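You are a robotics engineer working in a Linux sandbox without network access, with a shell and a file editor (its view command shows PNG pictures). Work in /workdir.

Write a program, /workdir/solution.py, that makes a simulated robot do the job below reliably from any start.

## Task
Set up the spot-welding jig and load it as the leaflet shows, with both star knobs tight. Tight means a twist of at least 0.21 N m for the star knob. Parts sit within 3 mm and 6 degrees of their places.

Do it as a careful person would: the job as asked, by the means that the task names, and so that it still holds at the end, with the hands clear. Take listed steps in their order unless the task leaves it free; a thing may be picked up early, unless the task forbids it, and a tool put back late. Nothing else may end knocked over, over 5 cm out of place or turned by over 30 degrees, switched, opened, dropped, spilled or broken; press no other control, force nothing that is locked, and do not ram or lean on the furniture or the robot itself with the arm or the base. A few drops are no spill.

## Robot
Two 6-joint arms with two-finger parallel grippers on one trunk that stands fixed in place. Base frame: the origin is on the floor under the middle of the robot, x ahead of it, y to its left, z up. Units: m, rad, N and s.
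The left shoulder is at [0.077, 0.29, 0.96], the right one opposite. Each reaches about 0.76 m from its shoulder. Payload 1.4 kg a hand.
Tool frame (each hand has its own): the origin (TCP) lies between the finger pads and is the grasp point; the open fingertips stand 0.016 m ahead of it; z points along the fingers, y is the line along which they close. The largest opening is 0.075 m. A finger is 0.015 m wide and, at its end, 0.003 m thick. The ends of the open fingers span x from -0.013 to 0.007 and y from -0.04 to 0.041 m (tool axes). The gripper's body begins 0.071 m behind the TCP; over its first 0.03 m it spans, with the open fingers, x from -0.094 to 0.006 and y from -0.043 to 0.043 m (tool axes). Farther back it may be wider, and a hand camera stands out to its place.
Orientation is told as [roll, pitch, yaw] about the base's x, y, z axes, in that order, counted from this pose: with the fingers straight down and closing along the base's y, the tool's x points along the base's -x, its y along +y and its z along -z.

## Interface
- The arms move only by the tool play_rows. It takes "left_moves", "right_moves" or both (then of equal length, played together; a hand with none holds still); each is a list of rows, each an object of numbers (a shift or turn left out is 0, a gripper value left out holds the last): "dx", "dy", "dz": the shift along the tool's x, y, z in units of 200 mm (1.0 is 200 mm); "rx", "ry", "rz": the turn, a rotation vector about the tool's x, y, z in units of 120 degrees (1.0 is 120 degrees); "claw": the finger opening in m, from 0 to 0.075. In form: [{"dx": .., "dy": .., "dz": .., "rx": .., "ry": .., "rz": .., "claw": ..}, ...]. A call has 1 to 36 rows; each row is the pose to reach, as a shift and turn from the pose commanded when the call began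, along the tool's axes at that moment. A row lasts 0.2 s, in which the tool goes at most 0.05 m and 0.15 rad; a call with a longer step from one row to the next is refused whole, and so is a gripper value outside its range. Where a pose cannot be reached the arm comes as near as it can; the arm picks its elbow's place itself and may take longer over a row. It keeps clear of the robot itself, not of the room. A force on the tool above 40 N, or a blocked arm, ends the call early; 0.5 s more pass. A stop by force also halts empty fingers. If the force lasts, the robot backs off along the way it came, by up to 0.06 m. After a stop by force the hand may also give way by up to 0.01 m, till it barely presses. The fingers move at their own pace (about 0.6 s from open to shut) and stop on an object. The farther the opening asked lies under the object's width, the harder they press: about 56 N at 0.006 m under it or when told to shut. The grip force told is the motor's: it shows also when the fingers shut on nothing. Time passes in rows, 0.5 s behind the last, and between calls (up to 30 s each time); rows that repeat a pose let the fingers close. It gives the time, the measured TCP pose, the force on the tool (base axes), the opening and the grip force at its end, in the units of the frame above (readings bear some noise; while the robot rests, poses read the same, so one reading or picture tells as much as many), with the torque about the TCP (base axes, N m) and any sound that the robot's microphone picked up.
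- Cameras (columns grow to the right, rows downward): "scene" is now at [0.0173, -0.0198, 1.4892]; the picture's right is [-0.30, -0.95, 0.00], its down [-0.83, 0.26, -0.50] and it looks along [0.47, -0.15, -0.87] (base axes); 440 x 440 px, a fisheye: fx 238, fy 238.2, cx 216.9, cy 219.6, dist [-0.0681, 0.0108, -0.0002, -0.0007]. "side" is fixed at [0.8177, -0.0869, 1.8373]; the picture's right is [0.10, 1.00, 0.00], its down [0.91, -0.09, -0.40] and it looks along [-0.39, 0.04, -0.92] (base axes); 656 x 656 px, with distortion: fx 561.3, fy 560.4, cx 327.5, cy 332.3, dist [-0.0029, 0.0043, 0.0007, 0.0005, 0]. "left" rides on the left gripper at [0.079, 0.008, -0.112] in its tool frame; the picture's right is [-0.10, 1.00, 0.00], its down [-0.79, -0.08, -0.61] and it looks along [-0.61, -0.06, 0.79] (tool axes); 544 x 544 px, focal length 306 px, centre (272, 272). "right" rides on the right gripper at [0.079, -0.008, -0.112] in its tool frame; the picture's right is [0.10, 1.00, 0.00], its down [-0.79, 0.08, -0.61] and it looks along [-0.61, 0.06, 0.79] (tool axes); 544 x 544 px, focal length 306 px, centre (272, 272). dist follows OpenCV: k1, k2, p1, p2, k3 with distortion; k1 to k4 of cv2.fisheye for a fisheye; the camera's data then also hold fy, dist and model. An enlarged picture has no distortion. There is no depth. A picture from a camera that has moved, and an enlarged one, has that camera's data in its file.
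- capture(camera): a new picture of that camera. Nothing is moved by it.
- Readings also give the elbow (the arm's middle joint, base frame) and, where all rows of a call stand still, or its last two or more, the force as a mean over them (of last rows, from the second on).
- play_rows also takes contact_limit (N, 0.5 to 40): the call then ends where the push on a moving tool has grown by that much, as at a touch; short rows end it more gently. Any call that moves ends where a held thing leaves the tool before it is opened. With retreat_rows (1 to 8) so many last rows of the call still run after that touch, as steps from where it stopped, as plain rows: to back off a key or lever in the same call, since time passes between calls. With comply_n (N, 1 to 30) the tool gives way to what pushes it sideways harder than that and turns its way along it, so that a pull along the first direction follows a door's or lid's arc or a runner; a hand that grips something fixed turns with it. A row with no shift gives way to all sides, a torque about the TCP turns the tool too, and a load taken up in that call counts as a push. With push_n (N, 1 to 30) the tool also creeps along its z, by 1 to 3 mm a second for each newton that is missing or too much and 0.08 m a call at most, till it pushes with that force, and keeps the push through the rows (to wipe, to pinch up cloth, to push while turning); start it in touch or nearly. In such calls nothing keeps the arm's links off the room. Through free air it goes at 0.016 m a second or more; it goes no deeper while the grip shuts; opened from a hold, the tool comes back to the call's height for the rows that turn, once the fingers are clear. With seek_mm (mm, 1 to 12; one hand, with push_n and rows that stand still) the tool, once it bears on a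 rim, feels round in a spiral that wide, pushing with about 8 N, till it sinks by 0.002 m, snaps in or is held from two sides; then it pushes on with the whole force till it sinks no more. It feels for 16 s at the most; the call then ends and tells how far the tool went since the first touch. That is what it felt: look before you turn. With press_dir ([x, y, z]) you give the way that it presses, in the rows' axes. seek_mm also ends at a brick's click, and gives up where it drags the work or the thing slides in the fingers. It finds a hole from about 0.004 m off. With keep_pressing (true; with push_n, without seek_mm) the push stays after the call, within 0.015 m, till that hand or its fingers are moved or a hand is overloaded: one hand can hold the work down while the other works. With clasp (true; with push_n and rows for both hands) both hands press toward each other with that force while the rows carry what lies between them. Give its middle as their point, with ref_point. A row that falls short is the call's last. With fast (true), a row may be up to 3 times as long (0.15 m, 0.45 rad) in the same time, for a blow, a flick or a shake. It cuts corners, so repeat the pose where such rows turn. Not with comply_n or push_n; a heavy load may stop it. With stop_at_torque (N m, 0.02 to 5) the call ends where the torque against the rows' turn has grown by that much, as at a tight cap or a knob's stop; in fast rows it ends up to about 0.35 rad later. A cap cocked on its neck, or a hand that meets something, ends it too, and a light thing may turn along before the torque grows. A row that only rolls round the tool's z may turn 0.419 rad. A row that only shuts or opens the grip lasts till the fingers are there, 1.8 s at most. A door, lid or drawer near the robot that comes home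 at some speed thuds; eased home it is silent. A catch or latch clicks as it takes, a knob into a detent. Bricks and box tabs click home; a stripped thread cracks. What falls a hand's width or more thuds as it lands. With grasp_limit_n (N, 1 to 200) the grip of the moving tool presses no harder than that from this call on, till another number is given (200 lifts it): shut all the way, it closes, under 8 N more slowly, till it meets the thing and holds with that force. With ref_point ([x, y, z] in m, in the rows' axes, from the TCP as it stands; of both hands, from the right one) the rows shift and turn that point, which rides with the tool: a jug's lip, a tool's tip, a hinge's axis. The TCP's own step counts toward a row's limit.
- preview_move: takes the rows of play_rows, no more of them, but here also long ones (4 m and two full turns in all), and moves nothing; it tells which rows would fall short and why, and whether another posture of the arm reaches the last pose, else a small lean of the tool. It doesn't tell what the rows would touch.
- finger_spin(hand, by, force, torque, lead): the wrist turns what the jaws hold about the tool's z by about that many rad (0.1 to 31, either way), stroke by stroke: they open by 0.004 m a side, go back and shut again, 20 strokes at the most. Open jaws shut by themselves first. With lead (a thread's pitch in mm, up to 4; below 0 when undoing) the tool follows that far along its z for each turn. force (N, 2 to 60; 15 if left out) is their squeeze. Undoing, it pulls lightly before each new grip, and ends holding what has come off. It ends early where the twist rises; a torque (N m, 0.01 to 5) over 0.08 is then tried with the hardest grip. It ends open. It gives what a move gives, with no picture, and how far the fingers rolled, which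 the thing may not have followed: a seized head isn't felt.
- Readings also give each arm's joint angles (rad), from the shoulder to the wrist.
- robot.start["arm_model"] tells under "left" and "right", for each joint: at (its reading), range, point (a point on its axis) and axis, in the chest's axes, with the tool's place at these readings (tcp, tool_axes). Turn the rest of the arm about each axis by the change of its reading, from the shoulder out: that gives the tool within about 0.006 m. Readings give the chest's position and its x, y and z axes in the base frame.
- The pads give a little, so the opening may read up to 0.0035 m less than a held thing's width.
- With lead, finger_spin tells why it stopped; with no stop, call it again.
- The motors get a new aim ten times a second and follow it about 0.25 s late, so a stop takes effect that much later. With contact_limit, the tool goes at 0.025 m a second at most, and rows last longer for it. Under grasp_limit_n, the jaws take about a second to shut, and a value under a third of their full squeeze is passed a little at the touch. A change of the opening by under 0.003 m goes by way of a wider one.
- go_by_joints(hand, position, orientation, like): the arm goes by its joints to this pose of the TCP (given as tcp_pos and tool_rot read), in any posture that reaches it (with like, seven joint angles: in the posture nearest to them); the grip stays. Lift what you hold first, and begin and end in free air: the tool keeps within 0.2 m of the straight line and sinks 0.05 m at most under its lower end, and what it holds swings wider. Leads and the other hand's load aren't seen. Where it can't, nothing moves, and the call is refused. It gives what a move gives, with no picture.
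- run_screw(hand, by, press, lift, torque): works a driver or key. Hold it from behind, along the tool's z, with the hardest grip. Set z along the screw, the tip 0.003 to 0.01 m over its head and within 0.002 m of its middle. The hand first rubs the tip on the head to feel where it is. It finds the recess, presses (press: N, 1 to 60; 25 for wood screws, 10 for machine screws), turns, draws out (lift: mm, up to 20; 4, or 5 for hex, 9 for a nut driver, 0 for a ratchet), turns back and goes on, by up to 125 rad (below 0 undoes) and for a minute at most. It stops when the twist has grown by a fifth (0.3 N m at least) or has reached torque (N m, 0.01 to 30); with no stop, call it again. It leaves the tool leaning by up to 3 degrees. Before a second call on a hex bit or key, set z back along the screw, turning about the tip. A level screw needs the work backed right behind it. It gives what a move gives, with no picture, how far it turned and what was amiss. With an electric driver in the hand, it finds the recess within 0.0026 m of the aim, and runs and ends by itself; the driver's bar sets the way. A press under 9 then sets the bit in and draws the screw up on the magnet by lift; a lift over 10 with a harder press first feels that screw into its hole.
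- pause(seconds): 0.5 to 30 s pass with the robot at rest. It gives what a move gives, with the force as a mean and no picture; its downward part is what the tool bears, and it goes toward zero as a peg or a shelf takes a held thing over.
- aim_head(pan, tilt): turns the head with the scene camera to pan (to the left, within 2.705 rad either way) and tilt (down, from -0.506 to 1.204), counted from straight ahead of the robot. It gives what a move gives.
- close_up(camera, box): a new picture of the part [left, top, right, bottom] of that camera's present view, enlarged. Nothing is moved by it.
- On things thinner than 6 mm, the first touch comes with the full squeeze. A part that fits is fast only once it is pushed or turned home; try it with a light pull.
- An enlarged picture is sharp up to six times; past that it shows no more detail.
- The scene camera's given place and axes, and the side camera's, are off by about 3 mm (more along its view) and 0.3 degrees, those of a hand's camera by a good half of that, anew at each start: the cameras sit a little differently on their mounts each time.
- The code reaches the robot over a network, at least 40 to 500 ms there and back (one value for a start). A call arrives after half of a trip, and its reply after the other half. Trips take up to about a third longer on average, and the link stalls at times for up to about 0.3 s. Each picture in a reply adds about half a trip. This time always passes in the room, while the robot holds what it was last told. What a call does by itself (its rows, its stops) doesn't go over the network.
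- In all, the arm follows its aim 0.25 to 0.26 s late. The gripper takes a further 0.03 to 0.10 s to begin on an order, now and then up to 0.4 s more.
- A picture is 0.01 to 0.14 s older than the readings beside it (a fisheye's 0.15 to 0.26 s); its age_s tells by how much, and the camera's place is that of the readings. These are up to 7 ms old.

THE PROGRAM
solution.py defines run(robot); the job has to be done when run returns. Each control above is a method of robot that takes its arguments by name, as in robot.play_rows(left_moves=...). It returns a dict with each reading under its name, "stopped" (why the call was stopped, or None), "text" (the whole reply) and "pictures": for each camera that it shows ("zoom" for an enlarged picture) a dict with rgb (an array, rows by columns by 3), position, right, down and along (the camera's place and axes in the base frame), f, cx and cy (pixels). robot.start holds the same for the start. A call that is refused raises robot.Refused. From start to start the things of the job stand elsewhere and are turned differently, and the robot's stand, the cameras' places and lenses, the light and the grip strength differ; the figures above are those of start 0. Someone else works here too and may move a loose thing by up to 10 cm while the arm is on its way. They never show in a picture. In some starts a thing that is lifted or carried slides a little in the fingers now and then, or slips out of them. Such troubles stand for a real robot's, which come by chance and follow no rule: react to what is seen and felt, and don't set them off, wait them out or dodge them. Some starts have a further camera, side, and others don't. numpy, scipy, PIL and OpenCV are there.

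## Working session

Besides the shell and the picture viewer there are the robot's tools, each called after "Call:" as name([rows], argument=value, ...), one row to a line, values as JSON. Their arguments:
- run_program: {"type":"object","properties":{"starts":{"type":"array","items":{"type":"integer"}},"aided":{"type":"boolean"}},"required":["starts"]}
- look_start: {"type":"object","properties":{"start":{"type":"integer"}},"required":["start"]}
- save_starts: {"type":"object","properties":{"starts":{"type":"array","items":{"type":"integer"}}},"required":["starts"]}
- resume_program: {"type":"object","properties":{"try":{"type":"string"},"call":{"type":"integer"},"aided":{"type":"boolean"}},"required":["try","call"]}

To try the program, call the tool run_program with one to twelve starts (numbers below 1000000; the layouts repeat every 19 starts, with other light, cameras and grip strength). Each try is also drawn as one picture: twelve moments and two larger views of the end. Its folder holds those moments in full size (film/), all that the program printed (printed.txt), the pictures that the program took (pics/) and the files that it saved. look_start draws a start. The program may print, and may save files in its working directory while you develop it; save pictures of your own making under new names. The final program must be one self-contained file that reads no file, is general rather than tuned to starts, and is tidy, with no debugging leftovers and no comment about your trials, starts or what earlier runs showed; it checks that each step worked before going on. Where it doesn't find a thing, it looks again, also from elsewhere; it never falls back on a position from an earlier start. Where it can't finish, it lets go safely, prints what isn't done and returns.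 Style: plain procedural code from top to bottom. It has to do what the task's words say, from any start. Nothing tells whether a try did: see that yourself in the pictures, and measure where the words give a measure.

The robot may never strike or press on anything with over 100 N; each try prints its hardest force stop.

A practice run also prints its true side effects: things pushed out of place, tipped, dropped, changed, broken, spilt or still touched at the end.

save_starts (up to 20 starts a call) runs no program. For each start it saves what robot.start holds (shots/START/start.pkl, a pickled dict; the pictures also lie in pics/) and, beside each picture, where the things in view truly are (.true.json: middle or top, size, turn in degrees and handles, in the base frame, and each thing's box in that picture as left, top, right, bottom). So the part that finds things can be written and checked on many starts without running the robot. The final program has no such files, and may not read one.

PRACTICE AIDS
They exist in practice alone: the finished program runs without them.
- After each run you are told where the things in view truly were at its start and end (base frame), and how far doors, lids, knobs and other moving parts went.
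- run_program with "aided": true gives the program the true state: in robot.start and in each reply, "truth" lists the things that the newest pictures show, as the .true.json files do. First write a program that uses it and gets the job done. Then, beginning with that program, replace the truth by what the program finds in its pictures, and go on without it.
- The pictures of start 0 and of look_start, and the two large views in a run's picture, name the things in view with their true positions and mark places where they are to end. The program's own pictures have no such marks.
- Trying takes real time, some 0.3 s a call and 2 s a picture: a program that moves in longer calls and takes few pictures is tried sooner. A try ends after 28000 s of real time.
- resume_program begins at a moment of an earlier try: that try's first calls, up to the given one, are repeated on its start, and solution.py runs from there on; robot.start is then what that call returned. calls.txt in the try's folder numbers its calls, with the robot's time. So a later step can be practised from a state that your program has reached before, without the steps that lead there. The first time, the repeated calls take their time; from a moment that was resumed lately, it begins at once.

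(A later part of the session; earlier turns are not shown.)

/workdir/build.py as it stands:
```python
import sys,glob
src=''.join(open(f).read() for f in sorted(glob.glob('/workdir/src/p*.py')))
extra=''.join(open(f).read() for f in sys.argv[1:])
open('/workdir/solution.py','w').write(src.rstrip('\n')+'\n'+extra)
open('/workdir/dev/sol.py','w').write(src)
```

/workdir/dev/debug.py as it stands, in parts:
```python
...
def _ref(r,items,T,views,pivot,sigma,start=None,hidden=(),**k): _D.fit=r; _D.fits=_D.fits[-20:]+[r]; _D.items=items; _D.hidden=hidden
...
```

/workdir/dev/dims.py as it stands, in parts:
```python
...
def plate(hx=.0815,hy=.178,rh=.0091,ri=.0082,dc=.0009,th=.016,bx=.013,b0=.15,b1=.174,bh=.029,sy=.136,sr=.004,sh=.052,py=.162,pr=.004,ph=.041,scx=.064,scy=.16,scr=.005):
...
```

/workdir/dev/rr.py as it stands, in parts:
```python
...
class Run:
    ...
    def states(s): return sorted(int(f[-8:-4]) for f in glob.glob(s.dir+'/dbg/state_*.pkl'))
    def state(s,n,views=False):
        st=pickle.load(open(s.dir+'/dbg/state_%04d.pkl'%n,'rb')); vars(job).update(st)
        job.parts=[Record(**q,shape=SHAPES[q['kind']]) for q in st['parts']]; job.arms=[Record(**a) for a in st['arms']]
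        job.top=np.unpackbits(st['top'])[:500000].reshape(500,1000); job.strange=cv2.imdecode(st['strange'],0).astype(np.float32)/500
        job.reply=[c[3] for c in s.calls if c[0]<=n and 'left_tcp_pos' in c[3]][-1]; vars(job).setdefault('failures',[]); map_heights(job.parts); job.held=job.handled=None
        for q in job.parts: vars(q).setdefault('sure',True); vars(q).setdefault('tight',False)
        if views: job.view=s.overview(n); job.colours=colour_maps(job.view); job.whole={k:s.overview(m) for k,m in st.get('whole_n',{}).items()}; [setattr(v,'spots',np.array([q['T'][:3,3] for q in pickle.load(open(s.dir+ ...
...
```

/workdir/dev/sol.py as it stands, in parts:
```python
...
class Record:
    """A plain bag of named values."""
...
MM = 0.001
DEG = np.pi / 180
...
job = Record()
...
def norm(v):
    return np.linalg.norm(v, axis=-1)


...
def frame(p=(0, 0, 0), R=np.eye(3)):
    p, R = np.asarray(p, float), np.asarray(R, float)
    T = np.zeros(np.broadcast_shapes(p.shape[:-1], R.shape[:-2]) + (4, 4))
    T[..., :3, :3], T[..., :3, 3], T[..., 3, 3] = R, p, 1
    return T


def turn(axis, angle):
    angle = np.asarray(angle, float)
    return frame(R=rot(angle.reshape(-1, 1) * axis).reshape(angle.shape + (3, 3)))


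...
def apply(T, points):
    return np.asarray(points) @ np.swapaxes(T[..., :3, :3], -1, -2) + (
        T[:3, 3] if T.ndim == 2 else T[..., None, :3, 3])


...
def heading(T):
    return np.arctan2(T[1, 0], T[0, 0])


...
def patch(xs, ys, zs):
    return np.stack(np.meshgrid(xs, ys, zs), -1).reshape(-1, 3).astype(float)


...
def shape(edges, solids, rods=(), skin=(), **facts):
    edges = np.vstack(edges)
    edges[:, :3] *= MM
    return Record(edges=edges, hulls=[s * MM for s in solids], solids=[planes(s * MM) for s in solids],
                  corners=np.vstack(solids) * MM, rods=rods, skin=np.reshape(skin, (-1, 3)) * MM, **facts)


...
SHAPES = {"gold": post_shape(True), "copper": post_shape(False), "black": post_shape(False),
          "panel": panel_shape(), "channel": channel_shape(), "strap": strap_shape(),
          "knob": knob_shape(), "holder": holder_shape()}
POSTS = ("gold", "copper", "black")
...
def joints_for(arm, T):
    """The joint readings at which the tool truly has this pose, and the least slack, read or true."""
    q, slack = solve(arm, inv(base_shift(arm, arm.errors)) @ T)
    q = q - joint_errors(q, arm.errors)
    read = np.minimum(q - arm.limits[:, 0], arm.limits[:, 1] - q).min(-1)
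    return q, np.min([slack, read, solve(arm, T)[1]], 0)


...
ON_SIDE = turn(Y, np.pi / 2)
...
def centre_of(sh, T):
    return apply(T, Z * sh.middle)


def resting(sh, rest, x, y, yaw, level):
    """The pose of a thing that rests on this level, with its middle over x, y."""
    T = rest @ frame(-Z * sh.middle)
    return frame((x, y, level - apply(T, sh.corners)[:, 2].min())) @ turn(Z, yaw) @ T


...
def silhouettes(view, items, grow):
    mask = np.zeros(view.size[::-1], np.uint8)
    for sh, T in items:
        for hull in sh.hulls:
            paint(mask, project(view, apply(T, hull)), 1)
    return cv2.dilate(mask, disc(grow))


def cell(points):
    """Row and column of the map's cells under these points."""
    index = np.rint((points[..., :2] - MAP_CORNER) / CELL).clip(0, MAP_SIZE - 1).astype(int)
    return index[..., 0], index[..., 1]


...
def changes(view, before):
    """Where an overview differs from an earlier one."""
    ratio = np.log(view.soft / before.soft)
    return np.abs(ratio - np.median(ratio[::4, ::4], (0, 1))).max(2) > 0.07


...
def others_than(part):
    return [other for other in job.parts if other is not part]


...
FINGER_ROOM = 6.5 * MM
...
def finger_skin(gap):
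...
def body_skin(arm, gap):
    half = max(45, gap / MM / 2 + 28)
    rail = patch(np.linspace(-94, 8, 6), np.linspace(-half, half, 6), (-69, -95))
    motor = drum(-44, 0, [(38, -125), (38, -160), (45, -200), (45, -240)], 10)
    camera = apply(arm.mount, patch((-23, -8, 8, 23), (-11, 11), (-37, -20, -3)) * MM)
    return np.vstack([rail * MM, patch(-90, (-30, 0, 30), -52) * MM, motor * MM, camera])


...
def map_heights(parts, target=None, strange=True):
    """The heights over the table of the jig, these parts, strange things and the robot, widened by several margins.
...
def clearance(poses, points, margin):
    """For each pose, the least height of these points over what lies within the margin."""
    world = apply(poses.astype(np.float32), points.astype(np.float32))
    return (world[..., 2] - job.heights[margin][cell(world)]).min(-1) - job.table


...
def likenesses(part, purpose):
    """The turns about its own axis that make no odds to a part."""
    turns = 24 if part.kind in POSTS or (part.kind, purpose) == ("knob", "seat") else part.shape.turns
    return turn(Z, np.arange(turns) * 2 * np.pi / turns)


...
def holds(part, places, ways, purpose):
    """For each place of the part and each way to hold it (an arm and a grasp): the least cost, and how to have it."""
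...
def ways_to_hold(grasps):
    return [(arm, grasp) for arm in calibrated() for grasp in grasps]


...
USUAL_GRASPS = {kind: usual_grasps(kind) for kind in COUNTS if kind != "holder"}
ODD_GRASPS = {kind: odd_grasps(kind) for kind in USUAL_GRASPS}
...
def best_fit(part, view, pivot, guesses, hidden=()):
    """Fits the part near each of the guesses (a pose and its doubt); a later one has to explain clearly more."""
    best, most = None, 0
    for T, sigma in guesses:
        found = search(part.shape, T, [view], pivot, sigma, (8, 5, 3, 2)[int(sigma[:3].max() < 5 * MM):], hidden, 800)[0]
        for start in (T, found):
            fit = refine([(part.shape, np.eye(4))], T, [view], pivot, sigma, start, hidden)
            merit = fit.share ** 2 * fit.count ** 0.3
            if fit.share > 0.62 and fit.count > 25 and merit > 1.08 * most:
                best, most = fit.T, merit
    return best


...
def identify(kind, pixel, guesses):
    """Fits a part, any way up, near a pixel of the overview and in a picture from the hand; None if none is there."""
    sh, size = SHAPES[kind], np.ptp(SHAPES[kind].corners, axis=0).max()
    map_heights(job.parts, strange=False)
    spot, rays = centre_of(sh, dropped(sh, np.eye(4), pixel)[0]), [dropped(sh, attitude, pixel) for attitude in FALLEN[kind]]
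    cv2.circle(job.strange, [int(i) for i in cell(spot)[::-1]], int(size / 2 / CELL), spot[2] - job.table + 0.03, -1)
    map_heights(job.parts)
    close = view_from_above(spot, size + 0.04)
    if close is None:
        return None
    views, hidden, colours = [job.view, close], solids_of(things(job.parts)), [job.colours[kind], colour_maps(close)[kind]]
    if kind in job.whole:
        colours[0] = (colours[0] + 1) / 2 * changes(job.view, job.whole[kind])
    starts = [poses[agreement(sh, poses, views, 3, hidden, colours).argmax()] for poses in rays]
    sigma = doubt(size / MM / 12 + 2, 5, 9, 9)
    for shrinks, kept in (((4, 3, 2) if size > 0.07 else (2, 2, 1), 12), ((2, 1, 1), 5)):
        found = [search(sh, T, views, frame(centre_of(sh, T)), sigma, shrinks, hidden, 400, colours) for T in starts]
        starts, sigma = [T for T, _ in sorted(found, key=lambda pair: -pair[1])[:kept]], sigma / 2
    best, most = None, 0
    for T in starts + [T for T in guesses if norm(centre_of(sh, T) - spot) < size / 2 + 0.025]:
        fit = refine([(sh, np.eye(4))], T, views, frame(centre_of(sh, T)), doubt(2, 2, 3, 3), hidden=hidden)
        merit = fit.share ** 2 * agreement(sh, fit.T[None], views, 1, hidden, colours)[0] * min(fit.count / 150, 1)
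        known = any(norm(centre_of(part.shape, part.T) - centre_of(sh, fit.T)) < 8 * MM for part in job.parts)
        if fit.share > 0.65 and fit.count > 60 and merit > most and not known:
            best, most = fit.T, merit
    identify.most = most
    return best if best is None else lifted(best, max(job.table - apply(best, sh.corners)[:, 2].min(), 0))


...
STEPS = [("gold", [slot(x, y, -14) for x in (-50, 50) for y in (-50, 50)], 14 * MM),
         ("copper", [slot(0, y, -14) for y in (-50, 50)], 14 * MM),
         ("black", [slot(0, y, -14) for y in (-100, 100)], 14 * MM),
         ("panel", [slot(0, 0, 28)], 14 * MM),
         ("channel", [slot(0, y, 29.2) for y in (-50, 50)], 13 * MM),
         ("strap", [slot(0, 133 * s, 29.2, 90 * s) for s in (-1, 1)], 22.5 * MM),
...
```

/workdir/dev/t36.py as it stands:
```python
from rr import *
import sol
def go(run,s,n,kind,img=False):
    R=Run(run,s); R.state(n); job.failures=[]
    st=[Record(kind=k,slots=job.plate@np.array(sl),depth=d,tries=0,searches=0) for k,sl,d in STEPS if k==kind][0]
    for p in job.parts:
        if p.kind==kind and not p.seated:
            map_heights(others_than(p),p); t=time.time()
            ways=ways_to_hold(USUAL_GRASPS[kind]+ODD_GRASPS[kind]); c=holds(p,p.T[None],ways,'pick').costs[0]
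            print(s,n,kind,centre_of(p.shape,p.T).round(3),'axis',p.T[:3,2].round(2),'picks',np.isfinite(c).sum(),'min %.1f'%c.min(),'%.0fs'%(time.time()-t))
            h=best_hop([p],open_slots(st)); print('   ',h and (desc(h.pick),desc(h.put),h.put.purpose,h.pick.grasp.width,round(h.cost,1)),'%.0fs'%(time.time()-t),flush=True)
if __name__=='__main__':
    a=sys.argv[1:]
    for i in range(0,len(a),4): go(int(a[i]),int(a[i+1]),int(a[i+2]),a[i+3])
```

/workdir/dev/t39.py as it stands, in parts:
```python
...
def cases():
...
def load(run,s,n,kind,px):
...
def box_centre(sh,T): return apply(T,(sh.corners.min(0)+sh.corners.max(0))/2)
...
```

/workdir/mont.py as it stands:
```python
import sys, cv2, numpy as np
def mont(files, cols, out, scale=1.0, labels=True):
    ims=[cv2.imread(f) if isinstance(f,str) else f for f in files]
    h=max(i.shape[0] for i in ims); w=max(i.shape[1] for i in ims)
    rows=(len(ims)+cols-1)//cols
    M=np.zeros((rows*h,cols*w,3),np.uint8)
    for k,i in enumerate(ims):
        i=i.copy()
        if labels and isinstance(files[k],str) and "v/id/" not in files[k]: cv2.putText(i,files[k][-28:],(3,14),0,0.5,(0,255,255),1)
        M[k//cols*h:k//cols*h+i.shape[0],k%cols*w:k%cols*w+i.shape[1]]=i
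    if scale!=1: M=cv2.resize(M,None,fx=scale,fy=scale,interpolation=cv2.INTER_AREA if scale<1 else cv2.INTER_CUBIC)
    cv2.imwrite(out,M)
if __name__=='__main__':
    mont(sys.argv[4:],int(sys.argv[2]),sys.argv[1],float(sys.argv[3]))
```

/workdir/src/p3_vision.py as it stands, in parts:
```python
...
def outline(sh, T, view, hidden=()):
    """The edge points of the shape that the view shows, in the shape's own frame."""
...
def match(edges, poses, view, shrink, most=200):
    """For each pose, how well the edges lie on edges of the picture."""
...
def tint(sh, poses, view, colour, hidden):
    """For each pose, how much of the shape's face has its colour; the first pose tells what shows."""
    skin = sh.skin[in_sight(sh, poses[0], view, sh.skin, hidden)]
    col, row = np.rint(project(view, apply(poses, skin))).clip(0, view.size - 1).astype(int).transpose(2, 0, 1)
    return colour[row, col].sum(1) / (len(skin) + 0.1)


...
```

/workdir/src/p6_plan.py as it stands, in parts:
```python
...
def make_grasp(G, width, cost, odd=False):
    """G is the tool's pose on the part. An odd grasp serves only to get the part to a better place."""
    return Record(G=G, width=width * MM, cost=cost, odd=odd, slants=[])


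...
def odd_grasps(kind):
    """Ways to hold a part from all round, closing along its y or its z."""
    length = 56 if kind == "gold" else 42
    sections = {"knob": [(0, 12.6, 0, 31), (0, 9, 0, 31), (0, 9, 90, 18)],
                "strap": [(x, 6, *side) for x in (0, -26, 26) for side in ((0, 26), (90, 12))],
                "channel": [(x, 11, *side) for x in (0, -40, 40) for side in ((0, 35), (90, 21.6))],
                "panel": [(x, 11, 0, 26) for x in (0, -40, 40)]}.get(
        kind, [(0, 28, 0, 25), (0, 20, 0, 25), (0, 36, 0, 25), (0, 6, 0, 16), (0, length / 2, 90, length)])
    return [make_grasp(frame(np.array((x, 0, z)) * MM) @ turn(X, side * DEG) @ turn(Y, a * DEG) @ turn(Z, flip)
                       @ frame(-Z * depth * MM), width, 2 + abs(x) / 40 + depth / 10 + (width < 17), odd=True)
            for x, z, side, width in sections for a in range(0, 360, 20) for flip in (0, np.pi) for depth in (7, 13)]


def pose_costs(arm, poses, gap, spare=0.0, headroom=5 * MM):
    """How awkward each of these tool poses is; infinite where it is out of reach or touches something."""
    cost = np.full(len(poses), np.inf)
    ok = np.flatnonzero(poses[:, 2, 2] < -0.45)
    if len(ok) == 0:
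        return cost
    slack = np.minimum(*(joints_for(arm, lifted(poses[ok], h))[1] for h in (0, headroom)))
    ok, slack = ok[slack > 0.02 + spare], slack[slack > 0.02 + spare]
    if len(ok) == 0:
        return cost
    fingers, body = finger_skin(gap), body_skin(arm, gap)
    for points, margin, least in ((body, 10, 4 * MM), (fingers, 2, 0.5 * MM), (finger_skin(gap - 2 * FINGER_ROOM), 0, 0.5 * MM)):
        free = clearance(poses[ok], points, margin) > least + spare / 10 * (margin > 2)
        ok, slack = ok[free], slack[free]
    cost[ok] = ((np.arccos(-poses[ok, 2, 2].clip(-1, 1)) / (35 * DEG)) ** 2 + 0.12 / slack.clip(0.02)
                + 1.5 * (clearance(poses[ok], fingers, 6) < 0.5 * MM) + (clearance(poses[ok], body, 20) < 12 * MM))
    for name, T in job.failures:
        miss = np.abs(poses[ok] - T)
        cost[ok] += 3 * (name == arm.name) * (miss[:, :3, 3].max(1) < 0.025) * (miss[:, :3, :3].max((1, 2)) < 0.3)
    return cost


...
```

View /workdir/v/a.png

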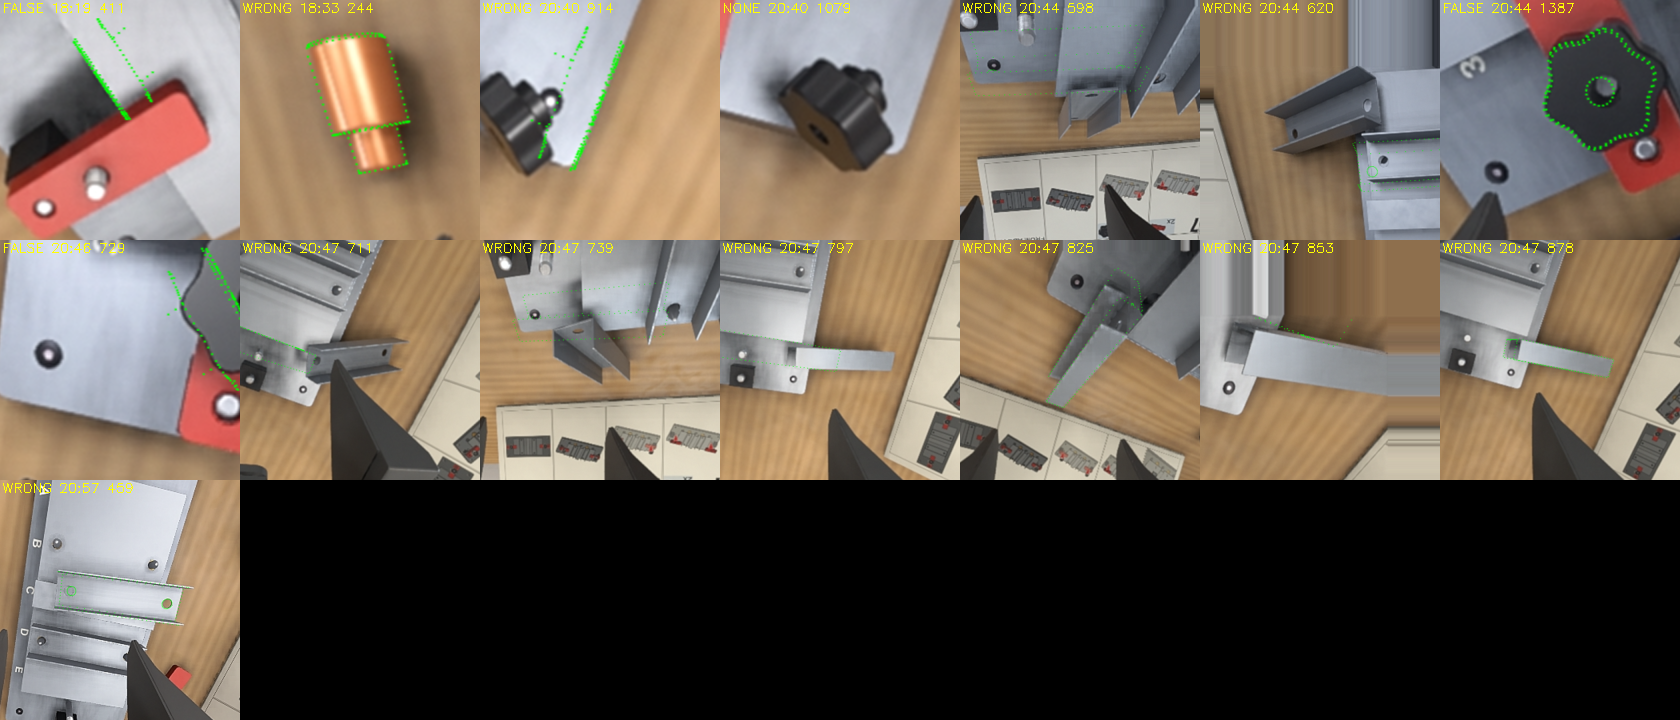

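```bash
cd /workdir && cat > dev/t40.py <<'E'
from t39 import *
F=[]; _ref=sol.refine
def ref(items,T,views,*a,**k):
    f=_ref(items,T,views,*a,**k); F.append((f,views,k['hidden'])); return f
sol.refine=ref
_ag=sol.agreement
def ag(sh,poses,views,shrink,hidden,colours=()):
    ag.c=colours; return _ag(sh,poses,views,shrink,hidden,colours)
sol.agreement=ag
out=[]
for c in cases()[int(sys.argv[1])::2]:
    run,s,n,kind,px=c; v,g,t=load(*c); F.clear(); sol.identify(kind,px,g); sh=SHAPES[kind]
    for f,views,hidden in F:
        row=dict(case=c[:4],err=norm(box_centre(sh,f.T)-t['centre'])*1000 if t else 999,share=f.share,count=f.count,T=f.T,known=any(norm(centre_of(p.shape,p.T)-centre_of(sh,f.T))<.008 for p in job.parts))
        for i,(w,col) in enumerate(zip(views,ag.c)):
            row['e%d'%i]=match(outline(sh,f.T,w,hidden),f.T[None],w,w.zoom)[0]; row['t%d'%i]=tint(sh,f.T[None],w,col,hidden)[0]
            m=silhouettes(w,[(sh,f.T)],0)>0; row['m%d'%i]=col[m].mean() if m.any() else 0
            ring=(silhouettes(w,[(sh,f.T)],5*w.zoom)>silhouettes(w,[(sh,f.T)],2*w.zoom)); row['r%d'%i]=col[ring].mean() if ring.any() else 0
            r=_ref([(sh,np.eye(4))],f.T,[w],f.T,np.zeros(6),hidden=hidden,reaches=(2,)); row['s%d'%i]=r.share; row['n%d'%i]=r.count
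        out.append(row)
pickle.dump(out,open('../v/fin%s.pkl'%sys.argv[1],'wb'))
E
cd dev; export OMP_NUM_THREADS=1; (python3 t40.py 0 & python3 t40.py 1; wait) 2>&1 | tail -5
```

```text
(no output)
```

```bash
cd /workdir && cat > dev/t41.py <<'E'
import pickle,numpy as np,collections
rows=sum((pickle.load(open('/workdir/v/fin%d.pkl'%i,'rb')) for i in(0,1)),[])
by=collections.defaultdict(list)
for r in rows:
    if not r['known'] and r['count']>60: by[r['case']].append(r)
print(len(by),'cases; with a good finalist',sum(any(r['err']<6.5 for r in v) for v in by.values()))
print('no good:',[(c[1:],int(min(r['err'] for r in v))) for c,v in by.items() if min(r['err'] for r in v)>=6.5 and v[0]['err']<900])
def test(name,f,show=False):
    best=[max(v,key=f) for v in by.values()]; good=np.array([r['err']<6.5 for r in best]); m=np.array([f(r) for r in best])
    miss=[r['case'][1:] for r,v in zip(best,by.values()) if r['err']>=6.5 and any(q['err']<6.5 for q in v)]
    print(name,'ok',good.sum(),'lowest ok',np.sort(m[good])[:6].round(2),'highest bad',np.sort(m[~good])[::-1][:14].round(2),miss if show else len(miss))
    if show: print([(r['case'][1:],round(f(r),2),int(r['err'])) for r in sorted(best,key=f)[::-1] if r['err']>=6.5][:10])
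cnt=lambda r:min(r['count']/150,1)
test('now',lambda r:r['share']**2*(r['e0']+r['e1']+.4*(r['t0']+r['t1']))/2*cnt(r))
test('mul',lambda r:r['share']*(r['e0']+r['e1'])*r['t0']*r['t1']*cnt(r))
test('mulm',lambda r:r['share']*(r['e0']+r['e1'])*r['m0']*r['m1']*cnt(r))
test('mulm2',lambda r:r['share']*(r['e0']+r['e1'])*r['m0']*(r['m1']+.2)*cnt(r))
test('ring',lambda r:r['share']*(r['e0']+r['e1'])*(r['m0']-r['r0']/2)*(r['m1']+.2)*cnt(r),True)
test('sh',lambda r:r['share']**2*(r['e0']+r['e1']+.5)*r['m0']*(r['m1']+.2)*cnt(r),True)
test('sht',lambda r:r['share']**2*(r['e0']+r['e1']+.5)*r['t0']*(r['t1']+.2)*cnt(r),True)
E
python3 dev/t41.py
```

```text
165 cases; with a good finalist 140
no good: [((44, 322, 'copper'), 8), ((44, 598, 'channel'), 20), ((44, 620, 'channel'), 57), ((44, 1125, 'knob'), 6), ((47, 739, 'channel'), 50), ((47, 878, 'channel'), 7), ((57, 472, 'channel'), 17), ((52, 613, 'knob'), 6), ((40, 914, 'knob'), 7), ((40, 1079, 'knob'), 13), ((47, 711, 'channel'), 52), ((47, 797, 'channel'), 11), ((47, 853, 'channel'), 32), ((51, 776, 'knob'), 8), ((57, 459, 'channel'), 21)]
now ok 131 lowest ok [0.29 0.3  0.32 0.37 0.37 0.37] highest bad [0.82 0.81 0.67 0.66 0.56 0.55 0.53 0.53 0.53 0.52 0.48 0.43 0.43 0.43] 9
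mul ok 120 lowest ok [0. 0. 0. 0. 0. 0.] highest bad [0.89 0.73 0.72 0.66 0.54 0.53 0.41 0.35 0.34 0.34 0.34 0.34 0.33 0.32] 20
mulm ok 124 lowest ok [0. 0. 0. 0. 0. 0.] highest bad [0.75 0.66 0.65 0.59 0.59 0.56 0.5  0.4  0.39 0.34 0.33 0.32 0.3  0.24] 16
mulm2 ok 125 lowest ok [0. 0. 0. 0. 0. 0.] highest bad [0.9  0.81 0.78 0.71 0.71 0.69 0.6  0.48 0.47 0.41 0.41 0.38 0.36 0.3 ] 15
ring ok 125 lowest ok [0. 0. 0. 0. 0. 0.] highest bad [0.82 0.69 0.67 0.61 0.58 0.53 0.46 0.42 0.36 0.34 0.33 0.31 0.28 0.22] [(44, 188, 'gold'), (46, 276, 'copper'), (46, 541, 'channel'), (47, 825, 'channel'), (30, 321, 'strap'), (33, 244, 'copper'), (36, 527, 'knob'), (44, 607, 'channel'), (44, 648, 'channel'), (44, 1033, 'knob'), (46, 573, 'channel'), (47, 228, 'gold'), (47, 523, 'black'), (47, 1168, 'knob'), (57, 199, 'copper')]
[((30, 321, 'strap'), np.float32(0.82), 12), ((52, 613, 'knob'), np.float32(0.69), 7), ((44, 1387, 'knob'), np.float32(0.67), 999), ((47, 1168, 'knob'), np.float32(0.61), 6), ((47, 523, 'black'), np.float32(0.58), 8), ((36, 527, 'knob'), np.float32(0.53), 6), ((46, 541, 'channel'), np.float32(0.46), 6), ((44, 1125, 'knob'), np.float32(0.42), 6), ((46, 722, 'knob'), np.float32(0.36), 999), ((44, 1033, 'knob'), np.float32(0.34), 7)]
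sh ok 127 lowest ok [0. 0. 0. 0. 0. 0.] highest bad [1.19 1.13 1.09 1.01 1.   0.95 0.72 0.7  0.57 0.55 0.52 0.49 0.38 0.37] [(44, 188, 'gold'), (46, 276, 'copper'), (46, 541, 'channel'), (47, 825, 'channel'), (33, 244, 'copper'), (36, 527, 'knob'), (44, 607, 'channel'), (44, 648, 'channel'), (44, 1033, 'knob'), (47, 228, 'gold'), (47, 523, 'black'), (47, 1168, 'knob'), (57, 199, 'copper')]
[((52, 613, 'knob'), np.float32(1.19), 7), ((36, 527, 'knob'), np.float32(1.13), 6), ((44, 1387, 'knob'), np.float32(1.09), 999), ((47, 523, 'black'), np.float32(1.01), 8), ((47, 1168, 'knob'), np.float32(1.0), 6), ((46, 541, 'channel'), np.float32(0.95), 6), ((44, 1125, 'knob'), np.float32(0.72), 6), ((57, 459, 'channel'), np.float32(0.7), 22), ((46, 722, 'knob'), np.float32(0.57), 999), ((44, 1033, 'knob'), np.float32(0.55), 7)]
sht ok 121 lowest ok [0. 0. 0. 0. 0. 0.] highest bad [1.6  1.6  1.28 1.27 1.18 0.95 0.93 0.69 0.65 0.62 0.61 0.59 0.59 0.57] [(52, 649, 'knob'), (44, 188, 'gold'), (46, 276, 'copper'), (46, 541, 'channel'), (47, 825, 'channel'), (57, 432, 'channel'), (30, 321, 'strap'), (33, 244, 'copper'), (36, 527, 'knob'), (53, 180, 'copper'), (39, 525, 'knob'), (44, 607, 'channel'), (44, 648, 'channel'), (44, 1033, 'knob'), (46, 573, 'channel'), (47, 228, 'gold'), (47, 523, 'black'), (47, 1168, 'knob'), (57, 199, 'copper')]
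[((30, 321, 'strap'), np.float32(1.6), 13), ((46, 541, 'channel'), np.float32(1.6), 6), ((57, 432, 'channel'), np.float32(1.28), 11), ((52, 613, 'knob'), np.float32(1.27), 7), ((36, 527, 'knob'), np.float32(1.18), 6), ((57, 459, 'channel'), np.float32(0.95), 22), ((47, 1168, 'knob'), np.float32(0.93), 6), ((53, 180, 'copper'), np.float32(0.69), 15), ((47, 523, 'black'), np.float32(0.65), 7), ((44, 1125, 'knob'), np.float32(0.62), 7)]
```

```bash
cd /workdir && python3 - <<'E'
s=open('dev/t41.py').read()
s=s.replace("def test(","for v in by.values():\n    if max(r['m0'] for r in v)<.25:\n        for r in v: r['m0']=r['t0']=.7\ndef test(").replace('6.5','9')
s=s[:s.index("test('now'")]+'''
test('now',lambda r:r['share']**2*(r['e0']+r['e1']+.4*(r['t0']+r['t1']))/2*cnt(r),True)
test('t1',lambda r:r['share']**2*(r['e0']+r['e1']+.4*(r['t0']+r['t1']))/2*cnt(r)*(r['t1']+.3))
test('t1 s1',lambda r:r['share']*(r['e0']+r['e1']+.4*(r['t0']+r['t1']))/2*cnt(r)*(r['t1']+.3))
test('m1',lambda r:r['share']**2*(r['e0']+r['e1']+.4*(r['t0']+r['t1']))/2*cnt(r)*(r['m1']+.3))
test('mm',lambda r:r['share']**2*(r['e0']+r['e1'])*r['count']**.3/5*(r['m1']+.3)*(r['m0']+.3),True)
test('mm1',lambda r:r['share']*(r['e0']+r['e1'])*r['count']**.3/5*(r['m1']+.3)*(r['m0']+.3))
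test('cnt',lambda r:r['share']**2*(r['e0']+r['e1']+.4*(r['t0']+r['t1']))/2*r['count']**.3/5,True)
for c in [(20,40,1079,'knob'),(20,40,914,'knob'),(20,51,776,'knob'),(18,19,411,'knob')]:
    for r in by[c]: print(c[1:3],' '.join('%s %.2f'%(k,r[k]) for k in('err','share','e0','e1','t0','t1','m0','m1')),r['count'],r['T'][2,:3].round(1))
'''
open('dev/t41.py','w').write(s)
E
python3 dev/t41.py | sed 's/np.float32//g; s/np.float64//g' | cut -c1-330
```

```text
165 cases; with a good finalist 146
no good: [((44, 598, 'channel'), 20), ((44, 620, 'channel'), 57), ((47, 739, 'channel'), 50), ((57, 472, 'channel'), 17), ((40, 1079, 'knob'), 13), ((47, 711, 'channel'), 52), ((47, 797, 'channel'), 11), ((47, 853, 'channel'), 32), ((57, 459, 'channel'), 21)]
now ok 140 lowest ok [0.22 0.32 0.38 0.39 0.39 0.41] highest bad [0.81 0.56 0.56 0.55 0.53 0.47 0.43 0.4  0.37 0.37 0.32 0.31 0.31 0.3 ] [(44, 322, 'copper'), (46, 276, 'copper'), (30, 321, 'strap'), (33, 244, 'copper'), (47, 228, 'gold'), (51, 776, 'knob')]
[((30, 321, 'strap'), (0.81), 13), ((57, 459, 'channel'), (0.56), 22), ((44, 598, 'channel'), (0.56), 20), ((57, 472, 'channel'), (0.55), 19), ((44, 1387, 'knob'), (0.53), 999), ((47, 797, 'channel'), (0.47), 97), ((44, 322, 'copper'), (0.43), 9), ((19, 411, 'knob'), (0.4), 999), ((47, 853, 'channel'), (0.37), 32), ((44, 620, 'c
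t1 ok 137 lowest ok [0.09 0.13 0.15 0.16 0.18 0.38] highest bad [1.05 0.73 0.7  0.63 0.61 0.59 0.54 0.47 0.47 0.43 0.4  0.4  0.38 0.35] 9
t1 s1 ok 136 lowest ok [0.11 0.14 0.16 0.18 0.19 0.42] highest bad [1.08 0.84 0.82 0.77 0.74 0.69 0.68 0.66 0.64 0.56 0.56 0.56 0.54 0.54] 10
m1 ok 140 lowest ok [0.09 0.13 0.16 0.18 0.2  0.35] highest bad [0.73 0.71 0.7  0.68 0.62 0.48 0.48 0.47 0.4  0.4  0.35 0.33 0.32 0.3 ] 6
mm ok 139 lowest ok [0.13 0.2  0.22 0.27 0.3  0.31] highest bad [0.92 0.89 0.81 0.77 0.72 0.65 0.58 0.51 0.46 0.4  0.35 0.35 0.34 0.33] [(40, 486, 'black'), (44, 322, 'copper'), (46, 276, 'copper'), (33, 244, 'copper'), (40, 914, 'knob'), (47, 228, 'gold'), (51, 776, 'knob')]
[((40, 486, 'black'), (0.92), 9), ((44, 1387, 'knob'), (0.89), 999), ((57, 472, 'channel'), (0.81), 19), ((44, 598, 'channel'), (0.77), 20), ((47, 797, 'channel'), (0.72), 86), ((57, 459, 'channel'), (0.65), 21), ((44, 322, 'copper'), (0.58), 9), ((47, 853, 'channel'), (0.51), 32), ((44, 620, 'channel'), (0.46), 57), ((46, 722, 
mm1 ok 138 lowest ok [0.15 0.21 0.25 0.31 0.32 0.32] highest bad [1.03 0.98 0.91 0.89 0.8  0.74 0.73 0.68 0.64 0.6  0.57 0.51 0.5  0.49] 8
cnt ok 139 lowest ok [0.24 0.34 0.4  0.41 0.42 0.42] highest bad [0.92 0.65 0.62 0.61 0.55 0.54 0.52 0.48 0.45 0.4  0.37 0.32 0.31 0.31] [(40, 486, 'black'), (44, 322, 'copper'), (46, 276, 'copper'), (30, 321, 'strap'), (33, 244, 'copper'), (47, 228, 'gold'), (51, 776, 'knob')]
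[((30, 321, 'strap'), (0.92), 13), ((57, 472, 'channel'), (0.65), 19), ((44, 598, 'channel'), (0.62), 20), ((40, 486, 'black'), (0.61), 9), ((57, 459, 'channel'), (0.55), 22), ((47, 797, 'channel'), (0.54), 97), ((19, 411, 'knob'), (0.52), 999), ((44, 1387, 'knob'), (0.48), 999), ((44, 322, 'copper'), (0.45), 9), ((47, 853, 'cha
(40, 1079) err 26.01 share 0.52 e0 0.18 e1 0.28 t0 0.70 t1 0.73 m0 0.70 m1 0.68 204 [-0.1  0.9 -0.5]
(40, 1079) err 14.32 share 0.58 e0 0.21 e1 0.31 t0 0.70 t1 0.70 m0 0.70 m1 0.69 319 [ 0.2 -0.3  0.9]
(40, 1079) err 14.94 share 0.64 e0 0.21 e1 0.28 t0 0.70 t1 0.70 m0 0.70 m1 0.70 317 [-0.3  0.4  0.9]
(40, 1079) err 13.88 share 0.60 e0 0.20 e1 0.26 t0 0.70 t1 0.67 m0 0.70 m1 0.69 306 [0.1 0.2 1. ]
(40, 1079) err 18.72 share 0.60 e0 0.22 e1 0.26 t0 0.70 t1 0.77 m0 0.70 m1 0.72 291 [-0.3  0.5  0.8]
(40, 1079) err 18.18 share 0.65 e0 0.34 e1 0.16 t0 0.70 t1 0.53 m0 0.70 m1 0.80 264 [0.1 0.9 0.5]
(40, 914) err 12.02 share 0.69 e0 0.13 e1 0.38 t0 0.65 t1 0.26 m0 0.71 m1 0.17 335 [-0.3  1.   0.2]
(40, 914) err 7.91 share 0.70 e0 0.23 e1 0.34 t0 0.80 t1 0.00 m0 0.64 m1 0.02 300 [-0.   1.  -0.2]
(40, 914) err 11.83 share 0.70 e0 0.11 e1 0.40 t0 0.69 t1 0.19 m0 0.69 m1 0.15 338 [0.1 1.  0.2]
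(40, 914) err 12.28 share 0.54 e0 0.12 e1 0.19 t0 0.56 t1 0.51 m0 0.68 m1 0.21 252 [ 0.2  1.  -0.2]
(40, 914) err 24.52 share 0.74 e0 0.12 e1 0.33 t0 0.65 t1 0.00 m0 0.64 m1 0.05 193 [-0.2  1.  -0.2]
(51, 776) err 35.36 share 0.67 e0 0.50 e1 0.24 t0 0.70 t1 0.77 m0 0.70 m1 0.76 195 [ 0.1 -0.1  1. ]
(51, 776) err 14.67 share 0.70 e0 0.42 e1 0.18 t0 0.70 t1 0.86 m0 0.70 m1 0.75 253 [0.4 0.8 0.4]
(51, 776) err 14.38 share 0.70 e0 0.42 e1 0.19 t0 0.70 t1 0.81 m0 0.70 m1 0.75 264 [-0.5  0.8  0.4]
(51, 776) err 23.87 share 0.62 e0 0.44 e1 0.18 t0 0.70 t1 0.74 m0 0.70 m1 0.74 186 [-0.  0. -1.]
(51, 776) err 14.00 share 0.69 e0 0.45 e1 0.18 t0 0.70 t1 0.80 m0 0.70 m1 0.74 272 [-0.5  0.8  0.4]
(51, 776) err 8.55 share 0.65 e0 0.23 e1 0.11 t0 0.70 t1 0.59 m0 0.70 m1 0.67 285 [-0.   0.1  1. ]
(19, 411) err 999.00 share 0.95 e0 0.59 e1 0.61 t0 0.08 t1 0.72 m0 0.08 m1 0.13 84 [-0.1  1.   0.2]
(19, 411) err 999.00 share 0.74 e0 0.39 e1 0.35 t0 0.66 t1 0.99 m0 0.26 m1 0.14 76 [ 0.   1.  -0.3]
(19, 411) err 999.00 share 0.81 e0 0.42 e1 0.45 t0 0.12 t1 0.78 m0 0.06 m1 0.08 226 [0.1 1.  0.2]
(19, 411) err 999.00 share 0.48 e0 0.06 e1 -0.00 t0 0.00 t1 0.03 m0 0.00 m1 0.11 334 [0.1 0.  1. ]
```

```bash
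cd /workdir && python3 - <<'E'
p='src/p7_act.py'; s=open(p).read()
s=s.replace("colours[0] = (colours[0] + 1) / 2 * changes(job.view, job.whole[kind])","colours[0] = colours[0] * (1 + changes(job.view, job.whole[kind])) / 2")
s=s.replace("    identify.most = most\n","").replace("if fit.share > 0.65 and fit.count > 60 and merit > most and not known:","if fit.share > 0.6 and fit.count > 60 and merit > most and not known:").replace("    best, most = None, 0\n    for T in starts","    best, most = None, 0.2\n    for T in starts")
open(p,'w').write(s)
E
python3 build.py; cat > dev/t42.py <<'E'
from rr import *
import sol
# Monte Carlo: a part is shoved by 7..10 cm (posts fall over); is there a way to pick it? t42.py SEED N kinds
STARTS=[(18,s) for s in(19,20,23,30,31,33,36,37)]+[(19,s) for s in(42,48,53,54)]+[(20,s) for s in(40,41,44,46,47,51)]
RUNS={}
def sample(rng,kinds):
    while True:
        key=STARTS[rng.integers(len(STARTS))]; R=RUNS.get(key) or RUNS.setdefault(key,Run(*key)); R.state(R.states()[1]); job.failures=[]
        kind=kinds[rng.integers(len(kinds))]
        for k,sl,d in STEPS:
            if k==kind: break
            for p,T in zip([p for p in job.parts if p.kind==k],job.plate@np.array(sl)): p.T,p.seated=T,True
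        ps=[p for p in job.parts if p.kind==kind]
        if not ps: continue
        p=ps[rng.integers(len(ps))]; a=rng.uniform(0,2*np.pi); c=centre_of(p.shape,p.T)+rng.uniform(.07,.1)*np.array([np.cos(a),np.sin(a),0])
        p.T=resting(p.shape,ON_SIDE,*c[:2],a+rng.normal(0,.3),job.table) if kind in POSTS else resting(p.shape,np.eye(4),*c[:2],heading(p.T)+rng.normal(0,.2),job.table)
        map_heights(others_than(p)); pts=cell(apply(p.T,np.vstack([p.shape.corners,p.shape.skin])))
        if job.heights[6][pts].max()==0 and job.top[pts].all(): return key,p,[Record(kind=k,slots=job.plate@np.array(sl)) for k,sl,d in STEPS if k==kind][0]
if __name__=='__main__':
    rng=np.random.default_rng(int(sys.argv[1])); bad=[]; t=time.time(); N=int(sys.argv[2])
    for i in range(N):
        key,p,st=sample(rng,sys.argv[3:]); map_heights(others_than(p),p)
        if any(np.isfinite(holds(p,p.T[None],ways_to_hold(G[p.kind]),'pick').costs).any() for G in(USUAL_GRASPS,ODD_GRASPS)): continue
        c=centre_of(p.shape,p.T); map_heights(others_than(p)); room=cv2.distanceTransform((job.heights[0]==0).astype(np.uint8),cv2.DIST_L2,3)[cell(apply(p.T,p.shape.corners))].min()*2
        bad.append('%d:%d%s r%.0f x%.0f room%.0f'%(i,key[1],p.kind[:2],100*min(norm(c[:2]-a.base[:2]) for a in job.arms),c[0]*100,room))
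    print(len(bad),'of',N,'%.0fs'%(time.time()-t),' | '.join(bad))
E
cd dev; export OMP_NUM_THREADS=1; (timeout 560 python3 t42.py 1 300 gold copper black & timeout 560 python3 t42.py 2 200 channel strap knob panel; wait) 2>&1 | tail -5
```

```text
51 of 300 108s 2:47go r60 x65 room11 | 3:31go r68 x69 room91 | 7:36go r74 x75 room25 | 10:37co r62 x67 room21 | 17:44bl r68 x74 room21 | 19:40bl r62 x65 room8 | 21:48bl r66 x62 room111 | 26:44bl r68 x72 room88 | 32:23go r63 x68 room33 | 34:54bl r64 x65 room8 | 36:30go r62 x65 room13 | 42:33co r64 x70 room115 | 47:53co r69 x68 room30 | 53:46bl r71 x75 room124 | 55:46bl r69 x75 room56 | 60:51bl r62 x62 room40 | 66:51co r62 x58 room81 | 68:30go r62 x64 room17 | 74:46bl r71 x74 room180 | 75:23go r63 x63 room40 | 79:54bl r64 x65 room13 | 96:46bl r71 x76 room86 | 103:36go r73 x74 room40 | 105:44go r73 x73 room109 | 107:44bl r69 x74 room60 | 114:44go r72 x68 room114 | 115:54bl r63 x64 room21 | 130:46bl r71 x75 room128 | 136:46bl r68 x74 room44 | 140:31go r68 x71 room95 | 143:19co r64 x64 room19 | 144:36go r72 x76 room9 | 157:46bl r72 x76 room154 | 165:41go r64 x70 room26 | 176:51co r55 x61 room24 | 185:51go r67 x62 room93 | 187:36bl r74 x76 room21 | 196:46bl r67 x73 room48 | 205:33co r52 x58 room7 | 222:37bl r64 x69 room10 | 224:37co r60 x66 room26 | 235:36bl r70 x70 room46 | 237:44bl r62 x68 room34 | 238:40go r72 x70 room85 | 239:53co r67 x67 room34 | 247:41go r62 x68 room8 | 250:48co r61 x63 room20 | 259:46bl r72 x78 room96 | 267:31go r74 x79 room22 | 275:44bl r70 x73 room91 | 295:40go r73 x71 room83
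1 of 200 331s 97:36kn r71 x75 room23
```

```bash
cd /workdir && python3 - <<'E'
p='src/p6_plan.py'; s=open(p).read()
old=s[s.index("    return [make_grasp(frame(np.array((x, 0, z)) * MM) @ turn(X, side"):s.index("def pose_costs")]
new='''    grasps, angles = [], np.arange(0, 360, 10 if kind in POSTS else 20) * DEG
    for x, z, side, width in sections:
        middle, skew = frame(np.array((x, 0, z)) * MM), (15 if side else 28) * DEG
        for pitch, flip, depth in patch(angles, (0, np.pi), (7, 13)):
            G = turn(X, side * DEG) @ turn(Y, pitch) @ turn(Z, flip) @ frame(-Z * depth * MM)
            grasps.append(make_grasp(middle @ G, width, 2 + abs(x) / 40 + depth / 10 + (width < 17), odd=True))
            grasps[-1].slants = [(middle @ G, (width - 6) * MM, 4)]
            grasps[-1].slants += [(middle @ turn(X, a) @ G, (width + 6) * MM, 3) for a in (-skew, skew) if kind in POSTS]
    return grasps


'''
s=s.replace(old,new); open(p,'w').write(s)
E
python3 build.py; cd dev; export OMP_NUM_THREADS=1; (timeout 560 python3 t42.py 1 300 gold copper black & python3 t36.py 20 57 190 copper 20 44 179 gold 20 41 447 black; wait) 2>&1 | tail -8
```

```text
57 190 copper [0.64 0.02 0.75] axis [-0.17 -0.99  0.  ] picks 0 min inf 5s
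    None 10s
44 179 gold [0.72 0.4  0.75] axis [ 0.76 -0.64  0.06] picks 0 min inf 3s
    None 6s
41 447 black [0.48 0.12 0.77] axis [-0.71 -0.71  0.  ] picks 2 min 8.5 4s
    ('left [0.48 0.12 0.78] yaw17 p-1 s2', 'left [0.38 0.41 0.76] yaw-60 p0 s0', 'stage', 0.025, np.float64(20.6)) 9s
34 of 300 408s 2:47go r60 x65 room11 | 3:31go r68 x69 room91 | 7:36go r74 x75 room25 | 17:44bl r68 x74 room21 | 19:40bl r62 x65 room8 | 26:44bl r68 x72 room88 | 34:54bl r64 x65 room8 | 36:30go r62 x65 room13 | 47:53co r69 x68 room30 | 53:46bl r71 x75 room124 | 55:46bl r69 x75 room56 | 68:30go r62 x64 room17 | 74:46bl r71 x74 room180 | 79:54bl r64 x65 room13 | 96:46bl r71 x76 room86 | 103:36go r73 x74 room40 | 105:44go r73 x73 room109 | 107:44bl r69 x74 room60 | 114:44go r72 x68 room114 | 115:54bl r63 x64 room21 | 130:46bl r71 x75 room128 | 140:31go r68 x71 room95 | 143:19co r64 x64 room19 | 144:36go r72 x76 room9 | 157:46bl r72 x76 room154 | 187:36bl r74 x76 room21 | 235:36bl r70 x70 room46 | 238:40go r72 x70 room85 | 239:53co r67 x67 room34 | 247:41go r62 x68 room8 | 259:46bl r72 x78 room96 | 267:31go r74 x79 room22 | 275:44bl r70 x73 room91 | 295:40go r73 x71 room83
```

```bash
cd /workdir && cat > dev/t43.py <<'E'
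from rr import *
import sol
def why(p):
    map_heights(others_than(p),p); rows=[]
    for arm in job.arms:
        for g in ODD_GRASPS[p.kind]:
            for G,span,_ in [(g.G,g.width,0)]+g.slants:
                P=p.T@likenesses(p,'pick')@G; P=P[P[:,2,2]<-.3]
                if not len(P): continue
                sl=joints_for(arm,P)[1]; P=P[sl>-.02]; sl=sl[sl>-.02]
                if not len(P): continue
                gap=span+2*FINGER_ROOM; b=clearance(P,body_skin(arm,gap),10); f=clearance(P,finger_skin(gap),2)
                rows+=[(min(s_/5-.004,b_-.004,f_),arm.name,round(s_,3),round(b_*1000),round(f_*1000),round(g.width*1000),'yaw%d p%d s%d'%(np.arctan2(-T[0,1],T[1,1])/DEG,np.arctan2(-T[2,0],-T[2,2])/DEG,np.arcsin(T[2,1])/DEG)) for T,s_,b_,f_ in zip(P,sl,b,f)]
    for r in sorted(rows,key=lambda r:-r[0])[:8]: print(*r[1:])
    r,c=cell(p.T[:3,3]); h=job.heights[2][r-130:r+50,c-110:c+110]; return cv2.resize(cv2.applyColorMap((h/.08*255).clip(0,255).astype(np.uint8),cv2.COLORMAP_JET)[::-1,::-1],None,fx=3,fy=3,interpolation=0)
ims=[]
for s,n,k in((57,190,'copper'),(44,179,'gold')):
    R=Run(20,s); R.state(n); ims.append(why([p for p in job.parts if p.kind==k and p.T[2,2]<.5][0])); print()
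mont(ims,2,'../v/a.png')
E
cd dev; python3 t43.py
```

```text
left 0.03 49 -1 25 yaw-70 p37 s13
left 0.03 49 -1 25 yaw-70 p37 s13
left 0.039 49 -1 25 yaw-70 p37 s13
left 0.039 49 -1 25 yaw-70 p37 s13
right 0.032 17 -1 25 yaw51 p37 s-13
right 0.032 17 -1 25 yaw51 p37 s-13
left 0.149 24 -1 25 yaw-70 p47 s13
left 0.149 24 -1 25 yaw-70 p47 s13

left 0.055 2 3 25 yaw-12 p50 s-6
left 0.055 2 3 25 yaw-12 p50 s-6
left 0.078 2 3 25 yaw-12 p50 s-6
left 0.078 2 3 25 yaw-12 p50 s-6
left 0.004 2 3 25 yaw-39 p53 s9
left 0.004 2 3 25 yaw-39 p53 s9
left 0.148 33 -3 16 yaw107 p7 s-35
left 0.148 33 -3 16 yaw107 p7 s-35
```

View /workdir/v/a.png

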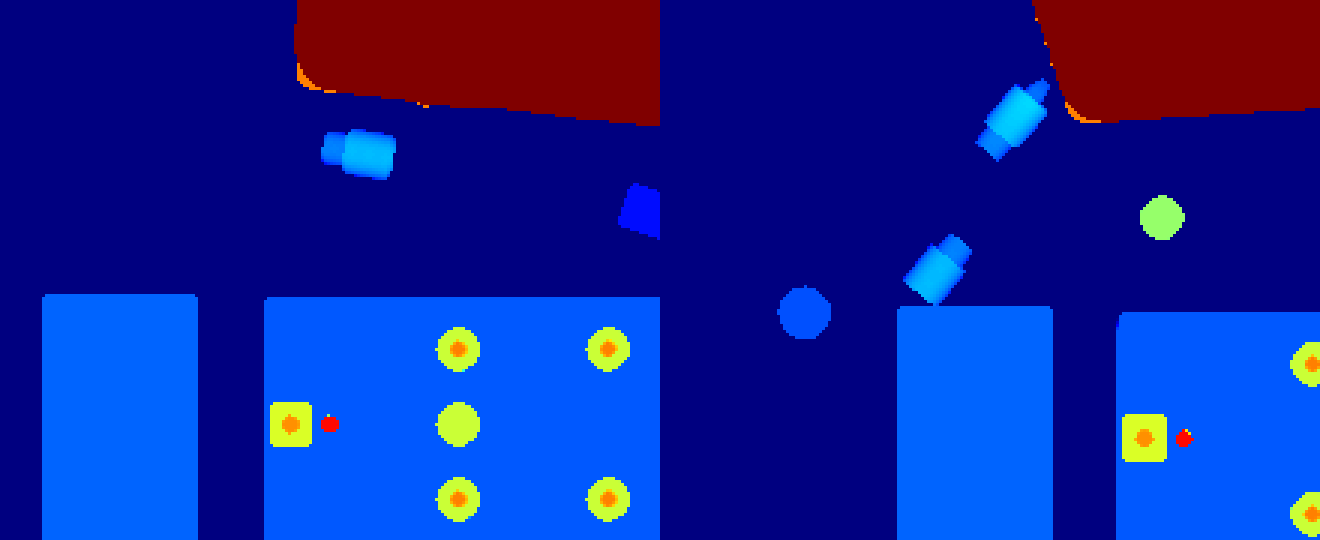

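```bash
cd /workdir && python3 - <<'E'
p='src/p6_plan.py'; s=open(p).read()
old=s[s.index("            grasps[-1].slants = [(middle @ G, (width - 6)"):s.index("    return grasps\n\n\ndef pose_costs")]
new='''            grasps[-1].slants = [(middle @ turn(X, a) @ G @ frame(-X * 4 * MM), (width + 10 * abs(a)) * MM, 3)
                                 for a in (0, -skew, skew) if kind in POSTS] + [(middle @ G, (width - 6) * MM, 4)]
'''
s=s.replace(old,new); open(p,'w').write(s)
E
python3 build.py; cd dev; export OMP_NUM_THREADS=1; sed -i 's/^        key,p,st=sample(rng,sys.argv\[3:\]); map_heights(others_than(p),p)/        key,p,st=sample(rng,sys.argv[3:]); map_heights(others_than(p),p)\n        if os.environ.get("ONLY") and str(i) not in os.environ["ONLY"].split(): continue/' t42.py; (ONLY="2 3 7 17 19 26 34 36 47 53 55 68 74 79 96 103 105 107 114 115 130 140 143 144 157 187 235 238 239 247 259 267 275 295" timeout 560 python3 t42.py 1 300 gold copper black & python3 t36.py 20 57 190 copper 20 44 179 gold; wait) 2>&1 | tail -8
```

```text
57 190 copper [0.64 0.02 0.75] axis [-0.17 -0.99  0.  ] picks 18 min 10.7 4s
    ('right [0.64 0.   0.76] yaw80 p50 s-15', 'right [ 0.3  -0.17  0.79] yaw-75 p-40 s0', 'stage', 0.025, np.float64(21.0)) 10s
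44 179 gold [0.72 0.4  0.75] axis [ 0.76 -0.64  0.06] picks 10 min 11.8 3s
    ('left [0.7  0.41 0.76] yaw-39 p44 s24', 'left [0.36 0.01 0.76] yaw-60 p40 s0', 'stage', 0.016, np.float64(27.2)) 7s
17 of 300 152s 7:36go r74 x75 room25 | 53:46bl r71 x75 room124 | 55:46bl r69 x75 room56 | 74:46bl r71 x74 room180 | 96:46bl r71 x76 room86 | 103:36go r73 x74 room40 | 105:44go r73 x73 room109 | 114:44go r72 x68 room114 | 144:36go r72 x76 room9 | 157:46bl r72 x76 room154 | 187:36bl r74 x76 room21 | 235:36bl r70 x70 room46 | 238:40go r72 x70 room85 | 247:41go r62 x68 room8 | 259:46bl r72 x78 room96 | 267:31go r74 x79 room22 | 295:40go r73 x71 room83
```

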